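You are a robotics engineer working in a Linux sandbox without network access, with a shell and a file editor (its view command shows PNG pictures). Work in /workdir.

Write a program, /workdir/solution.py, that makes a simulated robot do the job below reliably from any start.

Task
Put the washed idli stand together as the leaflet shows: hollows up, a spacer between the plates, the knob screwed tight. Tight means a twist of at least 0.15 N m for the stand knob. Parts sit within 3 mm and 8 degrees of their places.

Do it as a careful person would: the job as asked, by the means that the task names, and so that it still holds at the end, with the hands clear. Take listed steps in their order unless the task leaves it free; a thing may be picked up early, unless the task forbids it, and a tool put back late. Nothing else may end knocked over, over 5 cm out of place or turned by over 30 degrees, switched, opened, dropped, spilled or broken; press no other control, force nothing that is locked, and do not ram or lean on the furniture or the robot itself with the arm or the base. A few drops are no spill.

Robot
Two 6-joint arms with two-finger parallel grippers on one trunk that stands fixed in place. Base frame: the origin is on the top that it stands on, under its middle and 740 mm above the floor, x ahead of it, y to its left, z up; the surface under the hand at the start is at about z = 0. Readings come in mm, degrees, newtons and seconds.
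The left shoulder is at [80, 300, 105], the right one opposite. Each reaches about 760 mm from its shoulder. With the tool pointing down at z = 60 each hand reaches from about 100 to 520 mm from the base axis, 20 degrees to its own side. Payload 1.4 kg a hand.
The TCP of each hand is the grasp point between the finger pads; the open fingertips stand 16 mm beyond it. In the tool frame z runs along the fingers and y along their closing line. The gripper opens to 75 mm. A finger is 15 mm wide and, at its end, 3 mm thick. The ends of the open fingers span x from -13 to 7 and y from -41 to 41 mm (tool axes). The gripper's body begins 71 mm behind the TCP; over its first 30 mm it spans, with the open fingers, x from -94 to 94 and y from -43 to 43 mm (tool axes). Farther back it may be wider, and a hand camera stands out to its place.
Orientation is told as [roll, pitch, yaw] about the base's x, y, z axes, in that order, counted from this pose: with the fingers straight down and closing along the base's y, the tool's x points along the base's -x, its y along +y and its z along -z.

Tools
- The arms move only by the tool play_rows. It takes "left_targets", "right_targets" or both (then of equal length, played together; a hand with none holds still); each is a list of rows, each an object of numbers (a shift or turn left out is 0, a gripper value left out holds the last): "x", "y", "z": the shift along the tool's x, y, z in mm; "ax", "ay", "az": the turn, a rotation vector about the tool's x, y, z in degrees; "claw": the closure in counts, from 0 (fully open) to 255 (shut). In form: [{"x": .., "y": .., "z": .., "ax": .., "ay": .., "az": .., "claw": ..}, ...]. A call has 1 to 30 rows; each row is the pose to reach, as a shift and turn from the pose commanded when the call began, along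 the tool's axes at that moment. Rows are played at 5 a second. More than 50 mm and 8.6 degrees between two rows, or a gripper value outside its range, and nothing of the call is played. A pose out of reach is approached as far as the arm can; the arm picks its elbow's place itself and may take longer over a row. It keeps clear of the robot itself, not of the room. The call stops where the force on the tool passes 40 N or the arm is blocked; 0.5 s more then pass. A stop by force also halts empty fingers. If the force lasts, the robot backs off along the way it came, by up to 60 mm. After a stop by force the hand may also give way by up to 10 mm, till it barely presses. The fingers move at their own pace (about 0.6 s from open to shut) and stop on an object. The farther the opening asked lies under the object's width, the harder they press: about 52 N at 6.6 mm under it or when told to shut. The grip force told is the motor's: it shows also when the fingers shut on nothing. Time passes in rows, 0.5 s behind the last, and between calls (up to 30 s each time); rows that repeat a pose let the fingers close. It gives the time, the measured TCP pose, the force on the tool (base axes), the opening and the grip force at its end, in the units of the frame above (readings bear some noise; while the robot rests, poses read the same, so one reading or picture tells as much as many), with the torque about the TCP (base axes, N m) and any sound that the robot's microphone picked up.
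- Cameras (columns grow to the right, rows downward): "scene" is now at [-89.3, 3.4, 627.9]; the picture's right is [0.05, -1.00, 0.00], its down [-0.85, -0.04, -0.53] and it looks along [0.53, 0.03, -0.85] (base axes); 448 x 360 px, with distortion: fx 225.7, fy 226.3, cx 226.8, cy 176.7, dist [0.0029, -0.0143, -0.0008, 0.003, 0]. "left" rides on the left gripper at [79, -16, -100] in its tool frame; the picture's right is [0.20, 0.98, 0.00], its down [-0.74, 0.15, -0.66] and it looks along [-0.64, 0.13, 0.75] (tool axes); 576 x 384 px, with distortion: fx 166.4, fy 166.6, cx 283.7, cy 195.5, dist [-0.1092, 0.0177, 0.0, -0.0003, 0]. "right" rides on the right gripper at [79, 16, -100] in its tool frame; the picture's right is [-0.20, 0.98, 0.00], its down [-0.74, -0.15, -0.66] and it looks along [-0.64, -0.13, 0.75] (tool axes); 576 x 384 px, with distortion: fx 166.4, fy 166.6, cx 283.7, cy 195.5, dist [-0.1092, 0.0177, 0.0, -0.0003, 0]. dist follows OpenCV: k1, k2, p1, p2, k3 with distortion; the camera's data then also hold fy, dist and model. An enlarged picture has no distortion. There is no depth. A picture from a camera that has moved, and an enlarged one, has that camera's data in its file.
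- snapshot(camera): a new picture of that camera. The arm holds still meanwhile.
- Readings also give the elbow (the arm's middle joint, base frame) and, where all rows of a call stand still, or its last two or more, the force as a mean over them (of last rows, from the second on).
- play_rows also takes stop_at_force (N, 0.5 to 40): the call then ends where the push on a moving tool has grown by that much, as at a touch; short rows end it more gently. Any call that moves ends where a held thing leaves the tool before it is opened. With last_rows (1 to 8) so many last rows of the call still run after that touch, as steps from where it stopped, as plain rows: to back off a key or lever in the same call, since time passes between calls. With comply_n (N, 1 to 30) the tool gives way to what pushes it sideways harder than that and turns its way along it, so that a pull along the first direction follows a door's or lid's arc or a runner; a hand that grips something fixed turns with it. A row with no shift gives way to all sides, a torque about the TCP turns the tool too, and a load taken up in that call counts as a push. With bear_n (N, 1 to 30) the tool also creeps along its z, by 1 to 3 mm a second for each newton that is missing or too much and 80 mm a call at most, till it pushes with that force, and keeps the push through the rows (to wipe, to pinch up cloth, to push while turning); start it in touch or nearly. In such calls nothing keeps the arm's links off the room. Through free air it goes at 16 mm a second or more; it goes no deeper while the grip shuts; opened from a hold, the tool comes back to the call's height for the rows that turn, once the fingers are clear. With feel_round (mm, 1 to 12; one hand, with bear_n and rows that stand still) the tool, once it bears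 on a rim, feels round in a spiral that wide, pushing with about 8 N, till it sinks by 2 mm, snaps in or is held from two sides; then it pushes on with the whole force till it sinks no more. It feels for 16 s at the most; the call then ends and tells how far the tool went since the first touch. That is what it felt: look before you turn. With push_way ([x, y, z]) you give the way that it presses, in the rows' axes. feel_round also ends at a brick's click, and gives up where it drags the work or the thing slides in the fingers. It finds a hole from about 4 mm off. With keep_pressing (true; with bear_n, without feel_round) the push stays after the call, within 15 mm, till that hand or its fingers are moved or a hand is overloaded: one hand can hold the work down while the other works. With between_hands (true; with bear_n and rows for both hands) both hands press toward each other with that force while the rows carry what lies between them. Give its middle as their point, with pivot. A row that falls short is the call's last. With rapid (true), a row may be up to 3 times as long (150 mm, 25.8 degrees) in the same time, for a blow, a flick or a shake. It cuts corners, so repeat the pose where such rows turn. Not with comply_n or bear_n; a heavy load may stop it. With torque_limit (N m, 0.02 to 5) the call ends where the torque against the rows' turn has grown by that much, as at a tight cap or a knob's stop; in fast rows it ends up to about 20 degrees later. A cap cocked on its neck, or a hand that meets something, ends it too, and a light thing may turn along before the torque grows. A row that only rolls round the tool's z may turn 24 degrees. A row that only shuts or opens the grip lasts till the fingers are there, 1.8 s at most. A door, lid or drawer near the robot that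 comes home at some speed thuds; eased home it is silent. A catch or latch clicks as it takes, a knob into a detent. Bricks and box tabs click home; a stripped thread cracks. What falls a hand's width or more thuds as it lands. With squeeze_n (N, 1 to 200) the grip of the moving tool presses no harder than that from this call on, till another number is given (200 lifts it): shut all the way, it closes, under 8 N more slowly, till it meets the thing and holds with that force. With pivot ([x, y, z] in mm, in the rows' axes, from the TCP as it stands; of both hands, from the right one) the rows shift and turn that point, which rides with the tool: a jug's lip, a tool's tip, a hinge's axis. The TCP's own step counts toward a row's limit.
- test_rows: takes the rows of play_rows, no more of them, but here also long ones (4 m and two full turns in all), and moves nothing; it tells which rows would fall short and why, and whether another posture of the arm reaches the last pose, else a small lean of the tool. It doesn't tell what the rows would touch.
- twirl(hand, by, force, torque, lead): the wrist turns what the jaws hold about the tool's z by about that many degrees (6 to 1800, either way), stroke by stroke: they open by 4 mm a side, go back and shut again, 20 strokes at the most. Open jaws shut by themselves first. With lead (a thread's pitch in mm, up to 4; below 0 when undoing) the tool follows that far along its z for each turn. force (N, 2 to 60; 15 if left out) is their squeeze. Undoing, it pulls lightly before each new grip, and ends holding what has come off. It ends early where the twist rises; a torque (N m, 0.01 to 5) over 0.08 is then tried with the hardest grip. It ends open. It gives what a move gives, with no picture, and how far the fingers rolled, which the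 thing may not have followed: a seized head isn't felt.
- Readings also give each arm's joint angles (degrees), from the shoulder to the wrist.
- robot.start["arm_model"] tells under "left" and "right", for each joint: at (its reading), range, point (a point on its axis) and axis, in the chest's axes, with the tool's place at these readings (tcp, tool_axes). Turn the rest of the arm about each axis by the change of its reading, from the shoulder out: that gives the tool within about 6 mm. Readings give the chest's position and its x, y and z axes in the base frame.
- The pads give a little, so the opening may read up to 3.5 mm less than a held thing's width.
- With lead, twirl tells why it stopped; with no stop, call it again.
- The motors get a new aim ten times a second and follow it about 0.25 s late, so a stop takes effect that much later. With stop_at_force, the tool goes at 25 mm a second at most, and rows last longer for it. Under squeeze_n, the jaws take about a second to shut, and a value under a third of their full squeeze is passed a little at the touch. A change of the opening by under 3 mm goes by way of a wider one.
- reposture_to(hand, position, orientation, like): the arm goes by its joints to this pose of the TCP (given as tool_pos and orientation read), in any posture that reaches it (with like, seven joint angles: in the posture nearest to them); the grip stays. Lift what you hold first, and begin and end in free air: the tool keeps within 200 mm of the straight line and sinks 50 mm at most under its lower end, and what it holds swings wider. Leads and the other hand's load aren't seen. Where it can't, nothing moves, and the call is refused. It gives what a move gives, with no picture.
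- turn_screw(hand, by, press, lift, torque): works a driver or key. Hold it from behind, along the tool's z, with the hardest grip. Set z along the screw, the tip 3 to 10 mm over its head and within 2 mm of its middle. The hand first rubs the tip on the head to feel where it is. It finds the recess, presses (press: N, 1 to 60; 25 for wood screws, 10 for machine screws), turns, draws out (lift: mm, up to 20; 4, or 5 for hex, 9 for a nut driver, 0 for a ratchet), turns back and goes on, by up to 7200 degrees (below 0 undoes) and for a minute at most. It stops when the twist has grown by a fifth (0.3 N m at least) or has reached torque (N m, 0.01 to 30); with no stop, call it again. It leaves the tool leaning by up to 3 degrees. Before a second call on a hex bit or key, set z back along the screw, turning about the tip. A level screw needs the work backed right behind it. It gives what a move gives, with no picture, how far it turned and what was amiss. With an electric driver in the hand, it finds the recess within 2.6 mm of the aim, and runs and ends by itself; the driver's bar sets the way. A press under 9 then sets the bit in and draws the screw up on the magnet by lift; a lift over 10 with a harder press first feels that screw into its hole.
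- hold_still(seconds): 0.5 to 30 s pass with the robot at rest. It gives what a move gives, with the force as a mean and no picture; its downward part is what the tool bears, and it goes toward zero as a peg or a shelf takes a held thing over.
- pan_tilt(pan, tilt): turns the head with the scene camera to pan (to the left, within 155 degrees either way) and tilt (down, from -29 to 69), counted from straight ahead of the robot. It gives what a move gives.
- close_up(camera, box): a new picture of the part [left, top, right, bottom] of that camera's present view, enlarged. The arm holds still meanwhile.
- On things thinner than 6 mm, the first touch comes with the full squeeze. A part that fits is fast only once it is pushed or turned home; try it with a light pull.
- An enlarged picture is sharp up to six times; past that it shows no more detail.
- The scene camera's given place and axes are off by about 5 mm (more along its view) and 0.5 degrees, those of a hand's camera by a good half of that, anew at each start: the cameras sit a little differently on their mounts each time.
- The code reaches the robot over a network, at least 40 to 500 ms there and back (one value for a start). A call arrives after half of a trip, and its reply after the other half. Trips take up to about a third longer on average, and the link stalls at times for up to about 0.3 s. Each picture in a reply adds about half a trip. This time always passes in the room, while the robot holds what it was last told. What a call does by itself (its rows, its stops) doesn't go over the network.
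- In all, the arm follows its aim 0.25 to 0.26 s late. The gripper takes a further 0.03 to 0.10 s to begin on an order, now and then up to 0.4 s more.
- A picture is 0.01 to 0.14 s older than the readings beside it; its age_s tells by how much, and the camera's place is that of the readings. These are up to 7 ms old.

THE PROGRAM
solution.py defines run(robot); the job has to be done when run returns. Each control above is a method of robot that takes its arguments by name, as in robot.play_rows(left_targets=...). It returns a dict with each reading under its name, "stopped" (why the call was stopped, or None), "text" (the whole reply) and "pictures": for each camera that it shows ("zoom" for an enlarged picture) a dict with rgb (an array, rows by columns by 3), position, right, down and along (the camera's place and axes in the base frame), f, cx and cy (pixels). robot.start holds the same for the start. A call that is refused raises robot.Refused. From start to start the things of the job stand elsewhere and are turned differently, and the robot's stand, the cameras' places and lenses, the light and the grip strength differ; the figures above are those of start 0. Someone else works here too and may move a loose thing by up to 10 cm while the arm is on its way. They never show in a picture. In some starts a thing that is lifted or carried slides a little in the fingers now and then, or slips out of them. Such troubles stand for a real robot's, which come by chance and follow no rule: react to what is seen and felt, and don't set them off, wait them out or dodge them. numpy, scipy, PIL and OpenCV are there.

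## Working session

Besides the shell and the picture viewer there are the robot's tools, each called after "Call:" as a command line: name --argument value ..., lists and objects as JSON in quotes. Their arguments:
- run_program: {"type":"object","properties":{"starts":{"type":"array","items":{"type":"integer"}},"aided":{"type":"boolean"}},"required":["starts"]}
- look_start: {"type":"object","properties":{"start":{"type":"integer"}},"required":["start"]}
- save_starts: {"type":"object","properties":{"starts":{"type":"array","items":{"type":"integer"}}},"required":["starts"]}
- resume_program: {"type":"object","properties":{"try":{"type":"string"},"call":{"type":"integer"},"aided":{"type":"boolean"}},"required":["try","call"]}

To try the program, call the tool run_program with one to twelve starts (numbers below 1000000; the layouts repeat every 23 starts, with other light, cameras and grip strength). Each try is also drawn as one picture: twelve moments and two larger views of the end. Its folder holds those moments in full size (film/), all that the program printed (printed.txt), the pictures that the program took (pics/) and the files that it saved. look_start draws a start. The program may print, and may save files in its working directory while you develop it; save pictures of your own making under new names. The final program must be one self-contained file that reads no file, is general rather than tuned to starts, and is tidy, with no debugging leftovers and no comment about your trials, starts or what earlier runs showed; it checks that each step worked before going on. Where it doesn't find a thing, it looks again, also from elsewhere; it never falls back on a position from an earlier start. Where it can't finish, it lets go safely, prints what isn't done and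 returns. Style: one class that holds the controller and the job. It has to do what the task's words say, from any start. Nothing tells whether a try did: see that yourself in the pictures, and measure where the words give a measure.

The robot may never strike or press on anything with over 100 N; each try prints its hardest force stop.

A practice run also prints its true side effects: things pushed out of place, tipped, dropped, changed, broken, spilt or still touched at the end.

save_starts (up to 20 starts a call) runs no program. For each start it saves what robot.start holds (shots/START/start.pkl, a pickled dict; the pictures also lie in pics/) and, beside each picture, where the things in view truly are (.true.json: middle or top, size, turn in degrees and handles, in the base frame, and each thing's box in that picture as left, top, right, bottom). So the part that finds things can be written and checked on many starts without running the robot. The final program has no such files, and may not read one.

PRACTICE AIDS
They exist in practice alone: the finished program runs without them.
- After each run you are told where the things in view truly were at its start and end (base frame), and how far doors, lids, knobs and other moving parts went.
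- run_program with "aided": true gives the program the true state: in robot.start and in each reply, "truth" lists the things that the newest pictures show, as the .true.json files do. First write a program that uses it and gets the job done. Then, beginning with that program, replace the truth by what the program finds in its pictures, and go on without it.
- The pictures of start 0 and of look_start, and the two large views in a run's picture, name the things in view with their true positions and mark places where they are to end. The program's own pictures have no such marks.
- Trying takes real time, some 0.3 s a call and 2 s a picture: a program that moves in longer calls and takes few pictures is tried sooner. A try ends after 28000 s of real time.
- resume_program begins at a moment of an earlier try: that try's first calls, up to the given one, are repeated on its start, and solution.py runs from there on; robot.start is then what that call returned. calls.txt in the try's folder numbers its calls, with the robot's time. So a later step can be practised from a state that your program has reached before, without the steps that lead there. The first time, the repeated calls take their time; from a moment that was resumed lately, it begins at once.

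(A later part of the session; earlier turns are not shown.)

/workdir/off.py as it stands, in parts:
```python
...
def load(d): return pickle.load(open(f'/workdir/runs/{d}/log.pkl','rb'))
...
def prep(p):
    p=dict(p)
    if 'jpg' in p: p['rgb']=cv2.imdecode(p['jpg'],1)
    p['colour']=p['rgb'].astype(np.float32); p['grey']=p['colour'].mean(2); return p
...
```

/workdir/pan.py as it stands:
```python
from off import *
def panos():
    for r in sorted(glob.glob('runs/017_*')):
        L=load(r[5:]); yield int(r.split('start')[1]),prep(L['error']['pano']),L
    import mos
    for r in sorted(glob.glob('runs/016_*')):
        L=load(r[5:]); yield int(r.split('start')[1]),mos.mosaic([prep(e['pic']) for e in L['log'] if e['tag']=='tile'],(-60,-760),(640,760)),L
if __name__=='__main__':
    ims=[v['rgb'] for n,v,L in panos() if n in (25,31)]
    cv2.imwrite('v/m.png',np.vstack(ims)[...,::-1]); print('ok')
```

Call:
run_program --starts '[55,56,57,58,59,60,61,62,63,64]'

```text
start 55: the program ran to its end; ended at 502 s after 576 calls; force stops 0; side effects: none; picture: runs/033_start55/film.png
truly, at the start (base frame, mm): idli stand foot middle [425.0, 83.0, 65.0], turned 148.0 degrees; idli plate middle [278.0, 455.0, 16.0], turned -88.0 degrees; spacer sleeve middle [471.0, 250.0, 12.0], turned 51.0 degrees; idli plate middle [241.0, -164.0, 16.0], turned -68.0 degrees; spacer sleeve middle [367.0, -90.0, 16.0], turned 6.0 degrees; idli plate middle [435.0, 570.0, 16.0], turned -48.0 degrees; spacer sleeve middle [184.0, 216.0, 12.0], turned -30.0 degrees; idli plate middle [405.0, -268.0, 16.0], turned -28.0 degrees; stand knob middle [424.0, -122.0, 24.0], turned -88.0 degrees; light green tray middle [323.0, -216.0, 6.0], turned -88.0 degrees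; green tray middle [357.0, 513.0, 6.0], turned -88.0 degrees; leaflet middle [635.0, 76.0, 133.0], turned -87.0 degrees
truly, at the end (base frame, mm): idli stand foot middle [427.0, 84.0, 65.0], turned 147.0 degrees; idli plate middle [428.0, 84.0, 85.0], turned -120.0 degrees; spacer sleeve middle [427.0, 85.0, 72.0], turned 37.0 degrees; idli plate middle [428.0, 85.0, 31.0], turned -30.0 degrees; idli plate middle [428.0, 84.0, 112.0], turned -75.0 degrees; idli plate middle [428.0, 84.0, 58.0], turned 15.0 degrees; stand knob middle [427.0, 84.0, 141.0], turned -68.0 degrees
DROP spacer [390.5 103.  160.3]
Trying again: the left arm was stopped on its way: slip.
The idli stand is put together and its knob is tight.

start 56: the program ran to its end; ended at 519 s after 547 calls; force stops 0; side effects: none; picture: runs/033_start56/film.png
truly, at the start (base frame, mm): idli stand foot middle [385.0, 74.0, 65.0], turned 160.0 degrees; idli plate middle [268.0, 315.0, 16.0], turned -93.0 degrees; spacer sleeve middle [293.0, 490.0, 16.0], turned -74.0 degrees; idli plate middle [238.0, -231.0, 16.0], turned -62.0 degrees; spacer sleeve middle [247.0, -414.0, 16.0], turned 27.0 degrees; idli plate middle [519.0, 420.0, 15.0], turned 42.0 degrees; spacer sleeve middle [516.0, 120.0, 12.0], turned -75.0 degrees; idli plate middle [413.0, -316.0, 16.0], turned -22.0 degrees; stand knob middle [415.0, -169.0, 24.0], turned -82.0 degrees; green tray middle [351.0, 365.0, 6.0], turned -93.0 degrees; light green tray middle [325.0, -273.0, 6.0], turned -82.0 degrees; leaflet middle [645.0, 50.0, 133.0], turned -90.0 degrees
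truly, at the end (base frame, mm): idli stand foot middle [385.0, 74.0, 65.0], turned 160.0 degrees; idli plate middle [385.0, 74.0, 31.0], turned -132.0 degrees; spacer sleeve middle [385.0, 74.0, 45.0], turned -141.0 degrees; idli plate middle [385.0, 74.0, 58.0], turned 3.0 degrees; idli plate middle [385.0, 74.0, 85.0], turned -42.0 degrees; spacer sleeve middle [385.0, 74.0, 99.0], turned -55.0 degrees; idli plate middle [384.0, 74.0, 112.0], turned 3.0 degrees; stand knob middle [385.0, 74.0, 141.0], turned -120.0 degrees
DROP knob [419.4   8.1 166.3]
Trying again: the right arm was stopped on its way: slip.
The idli stand is put together and its knob is tight.

start 57: the program ran to its end; ended at 686 s after 844 calls; force stops 0; side effects: none; picture: runs/033_start57/film.png
truly, at the start (base frame, mm): idli stand foot middle [260.0, -126.0, 65.0], turned -127.0 degrees; idli plate middle [283.0, 130.0, 16.0], turned -91.0 degrees; spacer sleeve middle [214.0, 255.0, 16.0], turned -167.0 degrees; idli plate middle [239.0, -353.0, 16.0], turned -74.0 degrees; spacer sleeve middle [284.0, -658.0, 12.0], turned 31.0 degrees; idli plate middle [446.0, 237.0, 16.0], turned -51.0 degrees; spacer sleeve middle [262.0, 237.0, 16.0], turned -38.0 degrees; idli plate middle [391.0, -474.0, 16.0], turned -34.0 degrees; stand knob middle [425.0, -331.0, 24.0], turned -94.0 degrees; green tray middle [365.0, 183.0, 6.0], turned -91.0 degrees; light green tray middle [315.0, -413.0, 6.0], turned -94.0 degrees; leaflet middle [635.0, -200.0, 133.0], turned -86.0 degrees
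truly, at the end (base frame, mm): idli stand foot middle [245.0, -114.0, 65.0], turned -129.0 degrees; idli plate middle [245.0, -115.0, 60.0], turned -75.0 degrees; spacer sleeve middle [272.0, -52.0, 60.0], turned 154.0 degrees; idli plate middle [246.0, -115.0, 31.0], turned -32.0 degrees; spacer sleeve middle [284.0, -658.0, 12.0], turned 31.0 degrees; idli plate middle [446.0, 237.0, 16.0], turned -51.0 degrees; spacer sleeve middle [245.0, -115.0, 45.0], turned -44.0 degrees; idli plate middle [391.0, -474.0, 16.0], turned -34.0 degrees; stand knob middle [425.0, -331.0, 24.0], turned -94.0 degrees
DROP spacer [270.  -82.8 163.2]
Trying again: the right arm was stopped on its way: slip.
Trying again: the stand cannot be found.
Trying again: the stand cannot be found.
Trying again: the stand cannot be found.
Trying again: the stand cannot be found.
Trying again: the stand cannot be found.
Trying again: the stand cannot be found.
Not done, as the stand cannot be found. Still to do: put on a spacer, put on a plate, put on a spacer, put on a plate, put on a knob, tighten the knob.

start 58: the program ran to its end; ended at 818 s after 658 calls; force stops 0; side effects: none; picture: runs/033_start58/film.png
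truly, at the start (base frame, mm): idli stand foot middle [185.0, -63.0, 65.0], turned -138.0 degrees; idli plate middle [271.0, 207.0, 16.0], turned -85.0 degrees; spacer sleeve middle [196.0, 341.0, 16.0], turned -131.0 degrees; idli plate middle [241.0, -313.0, 16.0], turned -57.0 degrees; spacer sleeve middle [225.0, -454.0, 16.0], turned 112.0 degrees; idli plate middle [420.0, 330.0, 16.0], turned -45.0 degrees; spacer sleeve middle [237.0, 359.0, 16.0], turned 86.0 degrees; idli plate middle [422.0, -384.0, 16.0], turned -17.0 degrees; stand knob middle [406.0, -230.0, 24.0], turned 69.0 degrees; green tray middle [345.0, 268.0, 6.0], turned -85.0 degrees; light green tray middle [332.0, -349.0, 6.0], turned -77.0 degrees; leaflet middle [645.0, -50.0, 133.0], turned -90.0 degrees
truly, at the end (base frame, mm): idli plate middle [185.0, -63.0, 58.0], turned -146.0 degrees; idli plate middle [185.0, -63.0, 31.0], turned -11.0 degrees; idli plate middle [185.0, -64.0, 112.0], turned -146.0 degrees; spacer sleeve middle [185.0, -64.0, 99.0], turned 85.0 degrees; idli plate middle [185.0, -63.0, 85.0], turned 79.0 degrees; stand knob middle [185.0, -63.0, 141.0], turned 118.0 degrees
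DROP spacer [295.8  73.7 142.9]
Trying again: the left arm was stopped on its way: slip.
Trying again: the spacer cannot be made out in the fingers.
The idli stand is put together and its knob is tight.

start 59: the program ran to its end; ended at 1780 s after 1158 calls; force stops 0; side effects: none; picture: runs/033_start59/film.png
truly, at the start (base frame, mm): idli stand foot middle [273.0, -122.0, 65.0], turned 104.0 degrees; idli plate middle [266.0, 180.0, 16.0], turned -91.0 degrees; spacer sleeve middle [232.0, 47.0, 12.0], turned 2.0 degrees; idli plate middle [264.0, -398.0, 16.0], turned -64.0 degrees; spacer sleeve middle [205.0, -570.0, 16.0], turned 34.0 degrees; idli plate middle [428.0, 288.0, 16.0], turned -51.0 degrees; spacer sleeve middle [449.0, 16.0, 12.0], turned -98.0 degrees; idli plate middle [434.0, -492.0, 16.0], turned -24.0 degrees; stand knob middle [444.0, -345.0, 24.0], turned -84.0 degrees; green tray middle [347.0, 234.0, 6.0], turned -91.0 degrees; light green tray middle [349.0, -445.0, 6.0], turned -84.0 degrees; leaflet middle [650.0, -107.0, 133.0], turned -91.0 degrees
truly, at the end (base frame, mm): idli stand foot middle [238.0, -114.0, 65.0], turned 98.0 degrees; idli plate middle [238.0, -114.0, 59.0], turned -141.0 degrees; spacer sleeve middle [269.0, -53.0, 62.0], turned -21.0 degrees; idli plate middle [239.0, -114.0, 31.0], turned -6.0 degrees; idli plate middle [428.0, 288.0, 16.0], turned -51.0 degrees; spacer sleeve middle [449.0, 16.0, 12.0], turned -98.0 degrees; idli plate middle [434.0, -492.0, 16.0], turned -24.0 degrees; stand knob middle [444.0, -345.0, 24.0], turned -84.0 degrees
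DROP spacer [ 269.7 -113.   180.1]
Trying again: the right arm was stopped on its way: slip.
Trying again: the stand cannot be found.
Trying again: the stand cannot be found.
Trying again: the stand cannot be found.
Trying again: the stand cannot be found.
Trying again: the stand cannot be found.
Trying again: the stand cannot be found.
Not done, as the stand cannot be found. Still to do: put on a spacer, put on a plate, put on a spacer, put on a plate, put on a knob, tighten the knob.

start 60: the program ran to its end; ended at 843 s after 738 calls; force stops 0; side effects: none; picture: runs/033_start60/film.png
truly, at the start (base frame, mm): idli stand foot middle [225.0, 72.0, 65.0], turned -46.0 degrees; idli plate middle [240.0, 365.0, 16.0], turned -90.0 degrees; spacer sleeve middle [123.0, 504.0, 12.0], turned 37.0 degrees; idli plate middle [239.0, -171.0, 16.0], turned -70.0 degrees; spacer sleeve middle [187.0, -348.0, 16.0], turned -139.0 degrees; idli plate middle [400.0, 475.0, 16.0], turned -50.0 degrees; spacer sleeve middle [336.0, 214.0, 12.0], turned 30.0 degrees; idli plate middle [399.0, -281.0, 16.0], turned -30.0 degrees; stand knob middle [423.0, -136.0, 24.0], turned -90.0 degrees; light green tray middle [319.0, -226.0, 6.0], turned -90.0 degrees; green tray middle [320.0, 420.0, 6.0], turned -90.0 degrees; leaflet middle [595.0, 100.0, 133.0], turned -90.0 degrees
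truly, at the end (base frame, mm): idli stand foot middle [234.0, 344.0, 67.0], turned -1.0 degrees; idli plate middle [232.0, 377.0, 71.0], turned -110.0 degrees; spacer sleeve middle [123.0, 504.0, 12.0], turned 37.0 degrees; idli plate middle [407.0, 191.0, 12.0], turned -83.0 degrees; spacer sleeve middle [187.0, -348.0, 16.0], turned -139.0 degrees; idli plate middle [401.0, 489.0, 16.0], turned -53.0 degrees; spacer sleeve middle [343.0, 266.0, 12.0], turned 43.0 degrees; idli plate middle [399.0, -281.0, 16.0], turned -30.0 degrees; stand knob middle [423.0, -136.0, 24.0], turned -90.0 degrees
Trying again: the plate slipped out of the fingers.
Trying again: the plate does not get down to its place.
Trying again: the stand cannot be found.
Trying again: the stand cannot be found.
Trying again: the stand cannot be found.
Trying again: the stand cannot be found.
Trying again: the stand cannot be found.
Not done, as the stand cannot be found. Still to do: put on a plate, put on a spacer, put on a plate, put on a spacer, put on a plate, put on a spacer, put on a plate, put on a knob, tighten the knob.

start 61: the program ran to its end; ended at 1023 s after 933 calls; force stops 0; side effects: none; picture: runs/033_start61/film.png
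truly, at the start (base frame, mm): idli stand foot middle [261.0, -92.0, 65.0], turned 38.0 degrees; idli plate middle [277.0, 174.0, 16.0], turned -87.0 degrees; spacer sleeve middle [210.0, 316.0, 16.0], turned -24.0 degrees; idli plate middle [272.0, -307.0, 16.0], turned -69.0 degrees; spacer sleeve middle [127.0, -450.0, 12.0], turned -121.0 degrees; idli plate middle [432.0, 291.0, 16.0], turned -47.0 degrees; spacer sleeve middle [433.0, 439.0, 12.0], turned 56.0 degrees; idli plate middle [433.0, -416.0, 16.0], turned -29.0 degrees; stand knob middle [474.0, -252.0, 24.0], turned 139.0 degrees; green tray middle [355.0, 232.0, 6.0], turned -87.0 degrees; light green tray middle [353.0, -362.0, 6.0], turned -89.0 degrees; leaflet middle [645.0, -50.0, 133.0], turned -90.0 degrees
truly, at the end (base frame, mm): idli plate middle [261.0, -93.0, 58.0], turned -75.0 degrees; idli plate middle [260.0, -92.0, 31.0], turned -30.0 degrees; idli plate middle [261.0, -92.0, 112.0], turned -75.0 degrees; spacer sleeve middle [261.0, -92.0, 99.0], turned -30.0 degrees; idli plate middle [261.0, -92.0, 85.0], turned 60.0 degrees; stand knob middle [284.0, -302.0, 19.0], turned -97.0 degrees
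DROP knob [ 409.1 -169.1  184.1]
Trying again: the right arm was stopped on its way: slip.
Trying again: the right arm finds no clear way.
Trying again: the right arm finds no clear way.
Trying again: the knob is not between the fingers.
Trying again: the knob is no longer where it was.
Trying again: the knob does not stand where it was set down.
Trying again: the knob is not between the fingers.
Not done, as the knob is no longer where it was. Still to do: put on a knob, tighten the knob.

start 62: the program ran to its end; ended at 636 s after 603 calls; force stops 0; side effects: none; picture: runs/033_start62/film.png
truly, at the start (base frame, mm): idli stand foot middle [169.0, 30.0, 65.0], turned -84.0 degrees; idli plate middle [230.0, 246.0, 16.0], turned -90.0 degrees; spacer sleeve middle [333.0, 546.0, 12.0], turned -148.0 degrees; idli plate middle [231.0, -256.0, 16.0], turned -76.0 degrees; spacer sleeve middle [257.0, -125.0, 12.0], turned 162.0 degrees; idli plate middle [390.0, 356.0, 16.0], turned -50.0 degrees; spacer sleeve middle [299.0, 114.0, 12.0], turned 140.0 degrees; idli plate middle [377.0, -383.0, 16.0], turned -36.0 degrees; stand knob middle [403.0, -222.0, 24.0], turned -108.0 degrees; green tray middle [310.0, 301.0, 6.0], turned -90.0 degrees; light green tray middle [304.0, -319.0, 6.0], turned -96.0 degrees; leaflet middle [596.0, -11.0, 133.0], turned -90.0 degrees
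truly, at the end (base frame, mm): idli plate middle [170.0, 30.0, 31.0], turned -120.0 degrees; spacer sleeve middle [170.0, 30.0, 99.0], turned 93.0 degrees; idli plate middle [170.0, 29.0, 58.0], turned 15.0 degrees; idli plate middle [170.0, 30.0, 85.0], turned -120.0 degrees; spacer sleeve middle [169.0, 30.0, 45.0], turned 159.0 degrees; idli plate middle [170.0, 30.0, 112.0], turned 15.0 degrees; stand knob middle [169.0, 30.0, 141.0], turned -48.0 degrees
DROP spacer [402.8 269.8 112. ]
Trying again: the left arm was stopped on its way: slip.
Trying again: the right arm was stopped on its way: stopped in row 7 (right hand): the held thing left the tool; the commanded pose is now the measured one.
The idli stand is put together and its knob is tight.

start 63: the program ran to its end; ended at 564 s after 638 calls; force stops 0; side effects: none; picture: runs/033_start63/film.png
truly, at the start (base frame, mm): idli stand foot middle [155.0, -50.0, 65.0], turned -146.0 degrees; idli plate middle [240.0, 215.0, 16.0], turned -90.0 degrees; spacer sleeve middle [372.0, 186.0, 16.0], turned 19.0 degrees; idli plate middle [240.0, -315.0, 16.0], turned -70.0 degrees; spacer sleeve middle [92.0, -501.0, 12.0], turned -44.0 degrees; idli plate middle [400.0, 325.0, 16.0], turned -50.0 degrees; spacer sleeve middle [249.0, 361.0, 16.0], turned -71.0 degrees; idli plate middle [400.0, -425.0, 16.0], turned -30.0 degrees; stand knob middle [424.0, -280.0, 24.0], turned -90.0 degrees; green tray middle [320.0, 270.0, 6.0], turned -90.0 degrees; light green tray middle [320.0, -370.0, 6.0], turned -90.0 degrees; leaflet middle [603.0, -68.0, 133.0], turned -90.0 degrees
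truly, at the end (base frame, mm): idli plate middle [156.0, -50.0, 58.0], turned -156.0 degrees; spacer sleeve middle [155.0, -50.0, 45.0], turned -37.0 degrees; idli plate middle [156.0, -50.0, 31.0], turned -20.0 degrees; idli plate middle [156.0, -50.0, 85.0], turned -110.0 degrees; spacer sleeve middle [155.0, -50.0, 72.0], turned 168.0 degrees; idli plate middle [155.0, -49.0, 112.0], turned 24.0 degrees; stand knob middle [155.0, -50.0, 141.0], turned -20.0 degrees
Trying again: the plate slipped out of the fingers.
DROP spacer [318.5 221.6 106.5]
Trying again: the left arm was stopped on its way: slip.
Trying again: the left arm was stopped on its way: stopped in row 9 (left hand): the held thing left the tool; the commanded pose is now the measured one.
The idli stand is put together and its knob is tight.

start 64: the program ran to its end; ended at 960 s after 793 calls; force stops 0; side effects: none; picture: runs/033_start64/film.png
truly, at the start (base frame, mm): idli stand foot middle [307.0, 131.0, 65.0], turned 88.0 degrees; idli plate middle [282.0, 321.0, 16.0], turned -92.0 degrees; spacer sleeve middle [383.0, 575.0, 12.0], turned -151.0 degrees; idli plate middle [243.0, -181.0, 16.0], turned -63.0 degrees; spacer sleeve middle [228.0, -488.0, 12.0], turned 3.0 degrees; idli plate middle [447.0, 424.0, 16.0], turned -52.0 degrees; spacer sleeve middle [459.0, 83.0, 12.0], turned -167.0 degrees; idli plate middle [415.0, -271.0, 16.0], turned -23.0 degrees; stand knob middle [421.0, -124.0, 24.0], turned -83.0 degrees; green tray middle [364.0, 372.0, 6.0], turned -92.0 degrees; light green tray middle [329.0, -226.0, 6.0], turned -83.0 degrees; leaflet middle [650.0, 39.0, 133.0], turned -90.0 degrees
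truly, at the end (base frame, mm): idli stand foot middle [199.0, 71.0, 65.0], turned 88.0 degrees; idli plate middle [199.0, 71.0, 31.0], turned -140.0 degrees; spacer sleeve middle [199.0, 71.0, 72.0], turned 148.0 degrees; idli plate middle [199.0, 71.0, 58.0], turned -5.0 degrees; idli plate middle [199.0, 71.0, 85.0], turned -50.0 degrees; spacer sleeve middle [199.0, 71.0, 45.0], turned -165.0 degrees; idli plate middle [199.0, 71.0, 112.0], turned -5.0 degrees; stand knob middle [199.0, 71.0, 141.0], turned -38.0 degrees
DROP plate [424.9 -55.6 143.9]
Trying again: the right arm was stopped on its way: slip.
Trying again: the plate slipped out of the fingers.
The idli stand is put together and its knob is tight.
```

```bash
cd /workdir; sed -n '/s add plate/,$p' runs/033_start60/notes.txt | cut -c1-185 | head -56
```

```text
120 139s add plate
121 139s     see foot scene  [224.5  75.2  -0. ] -> [ 0.  0. -0.  0. -0.  0.] q0.92
129 139s pick left plate [ 238.5 -167.9   17.6]/0 [73.2 26.9 18.8]/166
133 158s     see plate left  [ 238.5 -167.9   17.6] -> [-0.4 -1.   0.8 -0.2  0.  -0.2] 
136 162s     see plate left  [ 238.1 -168.9   18.3] -> [0.6 0.5 0.3 0.  0.  0.1] 
139 166s     see plate scene held [ 239.3 -169.    53.8] -> [ 3.6 -5.1  0.  -0.4  0.9  5.8] 
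139 166s approach left plate
144 171s     see foot left  [224.5  75.2  -0. ] -> [ 0.1 -0.8  0.1 -0.   0.  -0. ] q0.69
144 171s   = approach [224.5  75.2  32.7]/0
144 171s thread left plate [224.5  75.2  32.7]/0
144 171s !! thread the plate slipped out of the fingers
144 171s let_go
148 178s plate_seated
149 178s     see plate scene  [224.5  75.2  32.7] -> None 
149 178s   = plate_seated False
149 178s survey
173 178s     see foot scene  [222.  74.   0.] -> [ 2.5  1.2 -0.   0.  -0.   0. ] q0.68
174 178s     see knob scene  [ 424.1 -132.    23.5] -> [-0.6 -0.6 -0.1 -0.  -0.  -0. ] q0.88
175 178s     see spacer scene  [ 187.1 -345.1   16. ] -> [-0.5  0.6  0.  -0.  -0.  -0. ] q0.98
176 178s     see spacer scene  [334.5 218.   12. ] -> [ 0.3 -0.7  0.   0.   0.   0. ] q0.91
177 178s     see spacer scene  [121.5 507.5  12. ] -> [-0.2 -0.2 -0.   0.  -0.  -0. ] q0.89
177 178s   = [224.4  75.2  -0. ] {'plate': '([398.6 478.8  17.7]/0 [ 398.3 -277.3   17.9]/0 [238.8 368.5  17.6]/0)', 'spacer': '([ 186.7 -344.6   16. ]/0 [334.9 217.3  12. ]/0 [121.3 50
177 178s search
177 178s peer [ 118.  -416.3   -0. ] 260
177 178s peer [121.6 414.4  -0. ] 260
177 178s peer [351.9 100.5  -0. ] 260
180 211s   = peer left
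184 211s peer [  60. -480.    0.] 260
184 211s peer [ 260. -560.    0.] 260
184 211s peer [ 460. -420.    0.] 260
184 211s peer [ 320. -200.    0.] 260
189 222s   = peer right
193 222s peer [ 100. -110.    0.] 260
196 228s   = peer right
200 228s peer [ 60. 480.   0.] 260
205 241s   = peer left
209 241s peer [260. 560.   0.] 260
212 246s   = peer left
216 246s peer [460. 420.   0.] 260
219 252s   = peer left
223 252s peer [320. 200.   0.] 260
226 257s   = peer left
230 257s peer [100. 110.   0.] 260
233 262s   = peer left
237 262s   = [224.4  75.2  -0. ] {'plate': '([398.6 478.8  17.7]/0 [ 398.3 -277.3   17.9]/0 [238.8 368.5  17.6]/0)', 'spacer': '([ 186.7 -344.6   16. ]/0 [334.9 217.3  12. ]/0 [121.3 50
239 270s add plate
240 270s     see foot scene  [224.4  75.2  -0. ] -> [-0.  0. -0.  0. -0.  0.] q0.69
245 270s pick left plate [238.8 368.5  17.6]/0 [-26.9  73.2  18.8]/166
249 282s     see plate left  [238.8 368.5  17.6] -> [ 0.   0.3  0.1  0.  -0.1  0.1] 
254 287s     see plate left  [238.8 368.7  17.8] -> [-0.  -0.6 -0.   0.1  0.  -0.2] 
257 290s     see plate scene held [237.1 368.3  48.5] -> [ 7.3  3.5  2.4 -1.3 -0.5  6.5] 
257 290s approach left plate
262 296s     see foot left  [224.4  75.2  -0. ] -> None q0.30
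263 296s     see foot scene  [224.4  75.2  -0. ] -> None q0.54
267 301s     see foot scene  [224.4  75.2  -0. ] -> [-0. -0. -0.  0. -0. -0.] q0.68
268 301s     see plate scene held [297.6 299.  102.5] -> [ 0.5 -0.3 -0.4  0.2  0.1  0.2] 
```

View /workdir/runs/033_start60/film.png

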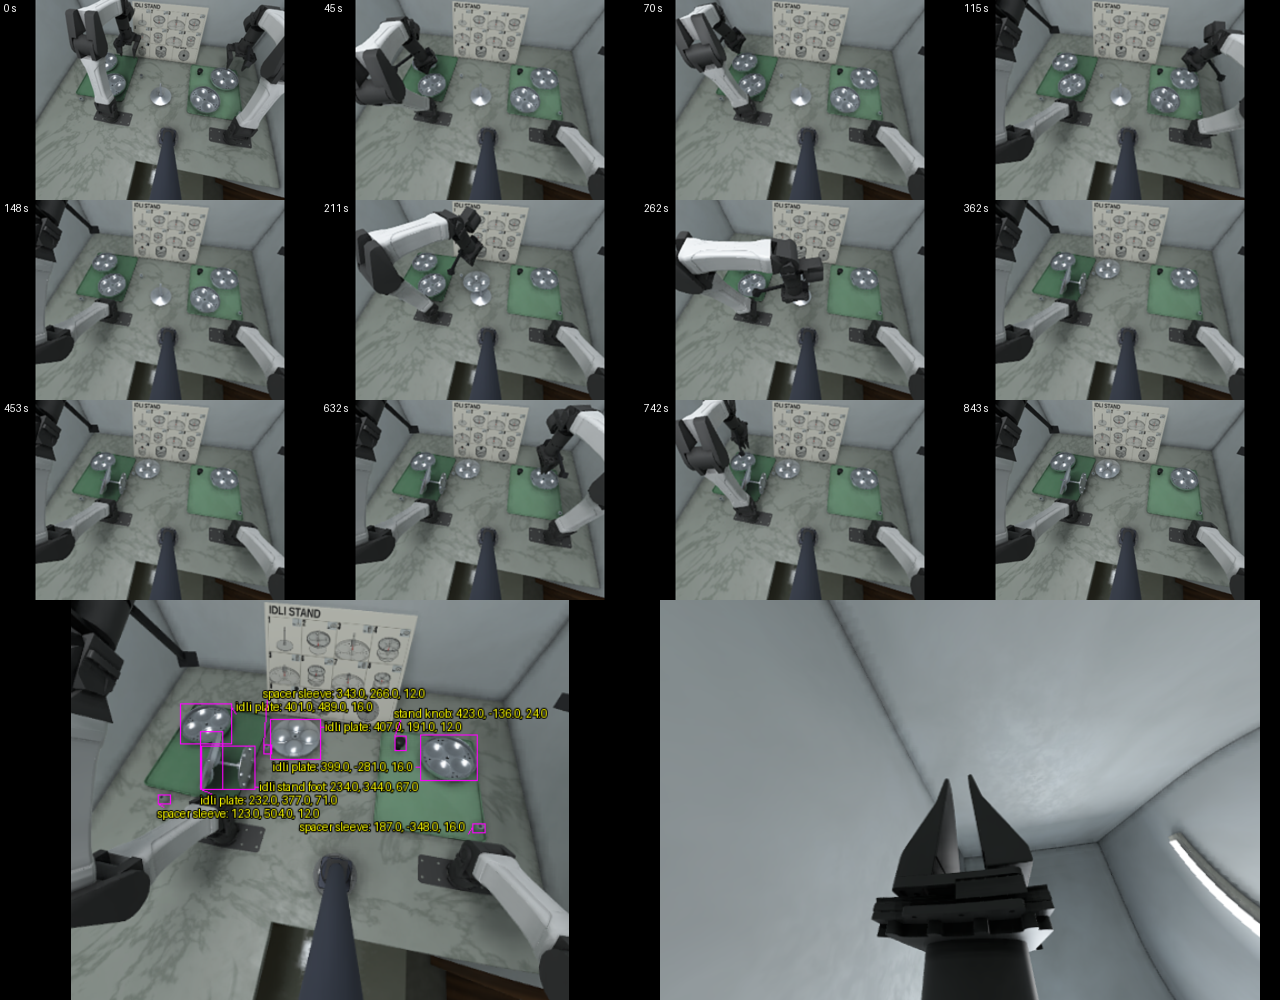

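```bash
cd /workdir && sed -n '/^268 301s/,$p' runs/033_start60/notes.txt | cut -c1-170 | head -24; cat > t36.py <<'EOF'
from t5 import *
L=load('033_start60')
sel=[e for e in L['log'] if e['n'] in (149,173,240,263,264,268)]
ims=[]
for e in sel:
    p=prep(e['pic']); ims.append(cv2.resize(p['rgb'],(400,320)))
print([(e['n'],e['cam'],e['tag']) for e in sel])
cv2.imwrite('v/m.png',np.hstack(ims[:3])[...,::-1])
for c in L['calls']:
    if (138<=c[0]<=146 or 272<=c[0]<=300) and 'left_opening' in c[3] and c[1]=='play_rows': print(c[0],c[3]['time'],c[3]['left_tool_pos'],'op',c[3]['left_opening'],'g',c[3]['left_grasp_force'],c[3]['left_ft_force'],c[3]['stopped'])
EOF
python3 t36.py
```

```text
268 301s     see plate scene held [297.6 299.  102.5] -> [ 0.5 -0.3 -0.4  0.2  0.1  0.2] 
272 306s     see foot left  [224.4  75.2  -0. ] -> None q0.29
273 306s     see foot scene  [224.4  75.2  -0. ] -> None q0.54
273 306s   = approach [224.4  75.2  32.7]/0
273 306s thread left plate [224.4  75.2  32.7]/0
274 306s     see plate scene held [226.   76.1 159.2] -> [ 0.5  0.3 -0.1  0.  -0.1  0.2] 
276 308s     see plate scene held [224.2  75.4 140.2] -> [ 0.7 -0.2  0.2 -0.2 -0.4  0.1] 
285 318s     see plate scene held [224.3  75.5 125.5] -> [-1.1 -0.1 -0.4  0.2  0.3 -0.1] 
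285 318s lower left plate [224.4  75.2  32.7]/0
291 326s     see plate scene held [224.3  74.7  48.7] -> [ 0.4  0.4  1.3 -0.9  3.1  1.7] 
294 330s !! lower the plate does not get down to its place
294 330s let_go
295 333s set_down left [238.8 368.2  17.8]/0
297 337s lower left plate [238.8 368.2  17.8]/0
301 341s     see plate scene held [237.6 370.3  22.4] -> None 
302 341s     see plate left held [237.6 370.3  22.4] -> None 
302 341s !! lower the plate cannot be made out in the fingers
306 350s plate_seated
307 350s     see plate scene  [224.4  75.2  32.7] -> None 
307 350s   = plate_seated False
307 350s survey
330 350s     see knob scene  [ 424.1 -132.    23.5] -> [-0.6 -0.5 -0.  -0.  -0.  -0. ] q0.88
331 350s     see spacer scene  [ 187.1 -345.1   16. ] -> [-0.5  0.6  0.  -0.  -0.  -0. ] q0.97
332 350s     see spacer scene  [340.6 269.   12. ] -> [ 0.7  0.4 -0.   0.   0.  -0. ] q0.94
[(149, 'scene', 'plate'), (173, 'scene', 'foot'), (240, 'scene', 'foot'), (263, 'scene', 'foot'), (268, 'scene', 'plate:held')]
138 165.8 [296.7, -116.7, 73.0] op 2.5 g 51.4 [-1.1, 1.9, -1.6] None
143 170.6 [273.5, 133.1, 178.1] op 0.0 g 22.6 [1.4, -2.0, 1.6] None
145 172.6 [274.0, 133.5, 177.1] op 12.0 g 0.0 [0.2, -1.3, 0.8] None
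146 173.8 [273.8, 133.5, 198.0] op 12.0 g 0.0 [-1.4, 0.9, -1.1] None
275 308.4 [262.7, 140.8, 159.0] op 2.1 g 51.2 [1.1, -0.9, -0.5] None
277 310.1 [262.1, 142.3, 155.3] op 2.1 g 51.2 [2.3, -1.5, -0.3] None
278 311.1 [261.4, 140.8, 155.3] op 2.1 g 51.6 [-0.9, 0.1, -1.2] None
279 312.1 [261.7, 140.2, 155.4] op 2.1 g 50.7 [-0.1, 0.4, -2.1] None
280 313.2 [262.6, 140.0, 154.7] op 2.1 g 50.9 [0.9, -0.7, -1.4] None
281 314.2 [262.6, 140.5, 154.8] op 2.1 g 51.2 [-0.4, -0.1, -1.7] None
282 315.4 [261.6, 140.5, 151.6] op 2.1 g 51.1 [1.6, -1.0, -0.1] None
283 316.8 [262.1, 141.7, 147.0] op 2.1 g 51.5 [1.8, -1.0, -0.5] None
284 318.1 [261.7, 141.2, 143.9] op 2.1 g 50.6 [0.9, -0.6, -0.6] None
286 320.0 [262.2, 140.5, 126.4] op 2.1 g 50.6 [-0.1, -1.2, 0.4] None
287 321.4 [262.6, 140.8, 108.7] op 1.6 g 50.7 [0.3, -1.6, -1.1] None
288 322.9 [262.3, 140.4, 92.2] op 1.6 g 50.9 [0.7, 0.4, -0.8] None
289 324.6 [262.2, 140.4, 74.3] op 1.6 g 51.5 [-1.2, 0.1, -2.0] None
290 326.2 [262.6, 139.9, 67.2] op 1.7 g 51.0 [-0.3, 1.3, 10.4] None
292 327.9 [262.7, 139.9, 64.6] op 1.8 g 51.4 [-2.3, 3.2, 13.8] None
293 329.0 [264.0, 138.5, 59.2] op 2.8 g 50.7 [-3.9, 4.2, 21.7] None
294 330.0 [264.4, 138.0, 58.7] op 2.5 g 51.2 [-4.9, 4.7, 24.2] None
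295 333.1 [263.9, 138.8, 142.0] op 1.6 g 51.3 [-2.0, 1.2, -1.7] None
297 336.7 [226.1, 409.8, 70.2] op 4.2 g 51.3 [2.2, -1.5, 2.1] None
298 338.7 [215.6, 429.4, 66.5] op 4.7 g 51.5 [-0.9, -4.5, -1.7] None
299 340.1 [216.2, 433.9, 55.4] op 4.6 g 50.9 [0.9, -3.1, 1.3] None
300 341.4 [217.2, 437.5, 43.7] op 5.1 g 50.9 [0.4, -4.3, 1.2] None
```

```bash
cd /workdir && ls && wc -l src/*.py && cat build.sh && cat src/j_job.py
```

```text
__pycache__
an2.py
an3.py
an4.py
an5.py
an6.py
an7.py
build.sh
dbg.py
dropdbg.py
dry.py
ed.py
exp.py
exp1.py
exp10.py
exp11.py
exp2.py
exp3.py
exp4.py
exp5.py
exp6.py
exp7.py
exp8.py
exp9.py
exp_res.py
geo.py
good_dbg_028.py
lay.pkl
lay.py
lib.py
ls_log.py
mkres.py
mont.py
mos.py
off.py
p1.py
pan.py
par.sh
pics
runs
shots
solution.py
src
src_old1
src_old2
src_old3
src_old4
start0
t1.py
t10.py
t11.py
t12.py
t13.py
t2.py
t20.py
t21.py
t22.py
t23.py
t24.py
t25.py
t26.py
t27.py
t28.py
t29.py
t3.py
t30.py
t31.py
t32.py
t33.py
t34.py
t35.py
t36.py
t4.py
t5.py
t6.py
t7.py
t8.py
t9.py
v
zooms.pkl
   198 src/a_geom.py
   221 src/b_arm.py
    52 src/base.py
   141 src/c_plan.py
   160 src/d_plate.py
    46 src/dev.py
   113 src/e_shape.py
   200 src/f_survey.py
   222 src/g_plan.py
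   231 src/h_carry.py
   138 src/i_screw.py
   163 src/j_job.py
    37 src/kin.py
     4 src/run.py
  1926 total
#!/bin/sh
cd /workdir; if [ -n "$1" ]; then cat src/[a-z]_*.py src/dev.py "$1" > solution.py; else cat src/[a-z]_*.py src/run.py > solution.py; fi; python3 -m py_compile solution.py
    # ---- the job ----

    def take_stock(self):
        """Finds the stand and every part that is not on it yet; the next part may be in its place already."""
        kind = (ORDER + (None,))[len(self.stack)]
        if self.foot is not None and kind == 'plate':
            self.plate_seated()
        self.survey()
        if self.foot is not None and kind == 'knob' and self.knob_seated():
            self.loose[kind] = []
        if self.foot is not None and kind == 'spacer' and self.missing(kind) > 0:
            self.spacer_seated()
        self.search()
        self.park(*HANDS)
        if self.foot is None:
            raise Mishap('the stand cannot be found')

    def prepare(self):
        """Surveys the counter and calibrates both arms on the plates."""
        self.survey()
        if not self.loose['plate']:
            raise Mishap('no plate can be found')
        for hand in HANDS:
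            fitted = self.calibrate(hand)
            self.park(hand)
            pairs = [(self.see_plate('scene', plate), plate) for plate in self.loose['plate']]
            if not fitted or any(now is None or np.abs(gap(now, before)).max() > 2 for now, before in pairs):
                raise Mishap(f'the {hand} arm could not be calibrated')
        self.calibrated = True
        self.search()

    def fetch(self, kind):
        """Picks up a part of this kind with a hand that can bring it to the stand. Returns the hand."""
        def urgency(part):
            return -round(part[2, 3] / 30), is_upright(kind, part), apart(part[:3, 3], self.foot)

        for _ in range(4):
            self.park(*HANDS)
            if self.foot is None or not self.locate_stand('scene'):
                raise Mishap('the stand is not where it was')
            if kind == 'plate':
                self.clear_stand()
            for part in sorted(self.loose[kind], key=urgency):
                if is_upright(kind, part):
                    hand, grip = self.choose(kind, part, self.seat(kind), self.is_staggered(kind))
                    if grip is not None:
                        self.pick(hand, kind, part, grip)
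                        return hand
                move = self.plan_relay(kind, part) if is_upright(kind, part) else self.plan_righting(kind, part)
                if move is not None:
                    self.shift(kind, part, *move)
                    break
            else:
                self.make_room(kind)
        raise Mishap(f'the {kind} cannot be brought into a good grip')

    def clear_stand(self):
        """Sets aside the small parts that the next plate would put out of reach."""
        for kind, part in [(kind, part) for kind in ('spacer', 'knob') for part in self.loose[kind]]:
            if apart(part[:3, 3], self.foot) >= 200 or not is_upright(kind, part):
                continue
            with self.supposing(stack=self.stack + [self.seat('plate')]):
                shut_in = not self.within_reach(kind, part)
            move = self.plan_relay(kind, part) if shut_in else None
            if move is not None:
                self.shift(kind, part, *move)

    def make_room(self, kind):
        """Carries the stand aside for the time being, where it may hide a part or keep the hands from it."""
        parts = [part for part in self.loose[kind] if apart(part[:3, 3], self.foot) < 200]
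        if self.missing(kind) > 0 and self.home is None:
            parts.append(pose(behind(self.foot, self.head[:3, 3], 110) + BELOW[kind] * UP))
        place = self.plan_room(kind, parts[0]) if parts and self.stack else None
        if place is None:
            raise Mishap(f'no {kind} is found within reach')
        self.home = self.foot if self.home is None else self.home
        self.carry_stand(place)
        self.take_stock()

    def shift(self, kind, part, hand, grip, spots):
        """Sets a loose part upright at one of the spots and looks how it has come to rest."""
        self.pick(hand, kind, part, grip)
        grip = inv(self.held[hand][1])
        if is_upright(kind, part):
            target = self.aim(hand, kind, grip, pose(spots[0] + BELOW[kind] * UP))
        else:
            target = self.landing(hand, kind, grip, spots)
        if target is None:
            raise Mishap(f'the {kind} cannot be set down upright')
        self.set_down(hand, target)
        self.park(hand)
        standing = pose(target[:3, 3] * [1, 1, 0] + (self.floor(target[:3, 3]) + BELOW[kind]) * UP)
        seen = self.see(kind, 'scene', standing, surer=0.15)
        if seen is None:
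            raise Mishap(f'the {kind} does not stand where it was set down')
        self.loose[kind].append(seen)

    def add(self, kind):
        """Puts the next part onto the stand."""
        hand = self.fetch(kind)
        seat = self.approach(hand, kind)
        self.thread(hand, kind, seat)
        seat = pose(self.seat(kind)[:3, 3], seat[:3, :3])
        self.lower(hand, kind, seat, rise=30 if kind == 'plate' else self.lift_for(kind, seat))
        self.park(hand)
        if kind == 'spacer':  # The fingers had it round the rod and down at its seat.
            self.stack.append(seat)
        elif not (self.plate_seated() if kind == 'plate' else self.knob_seated()):
            raise Mishap(f'the {kind} is not in its place')

    def put_back(self, hand):
        """Sets what the hand still holds down where it was taken from."""
        kind, part = self.held[hand][0], self.carried(hand)
        if self.holds(hand, kind):
            self.line(hand, shifted(self.tool(hand), max(0.0, self.lift_for(kind, part)) * UP))
            self.set_down(hand, self.origin)

    def let_go(self):
        """Empties both hands and takes them clear."""
        for hand in HANDS:
            if self.held[hand] is not None:
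                with suppress(Mishap):
                    self.put_back(hand)
            self.held[hand] = None
            if not self.is_parked(hand):
                with suppress(Mishap):
                    self.claw(hand, self.reading[hand + '_opening'] + 12)
                    self.line(hand, shifted(self.tool(hand), np.clip(150 - self.tool(hand)[2, 3], 20, 45) * UP))
                    self.park(hand)

    def work(self):
        """Does step after step. After a mishap it lets go, takes stock and tries anew."""
        mishaps = 0
        while not self.tight or self.home is not None:
            try:
                if mishaps and self.calibrated:
                    self.take_stock()
                if not self.calibrated:
                    self.prepare()
                elif len(self.stack) < len(ORDER):
                    self.add(ORDER[len(self.stack)])
                elif not self.tight:
                    self.screw()
                else:
                    self.carry_stand(self.home)
                    self.home = None
                mishaps = 0
            except Mishap as mishap:
                mishaps += 1
                if mishaps == ATTEMPTS:
                    raise
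                print(f'Trying again: {mishap}.')
                self.let_go()

    def run(self):
        try:
            self.work()
            print('The idli stand is put together and its knob is tight.')
        except Exception as trouble:
            self.let_go()
            left = [f'put on a {kind}' for kind in ORDER[len(self.stack):]]
            left += ['tighten the knob'] * (not self.tight) + ['carry the stand back'] * (self.home is not None)
            print(f'Not done, as {trouble}. Still to do: {", ".join(left)}.')
```

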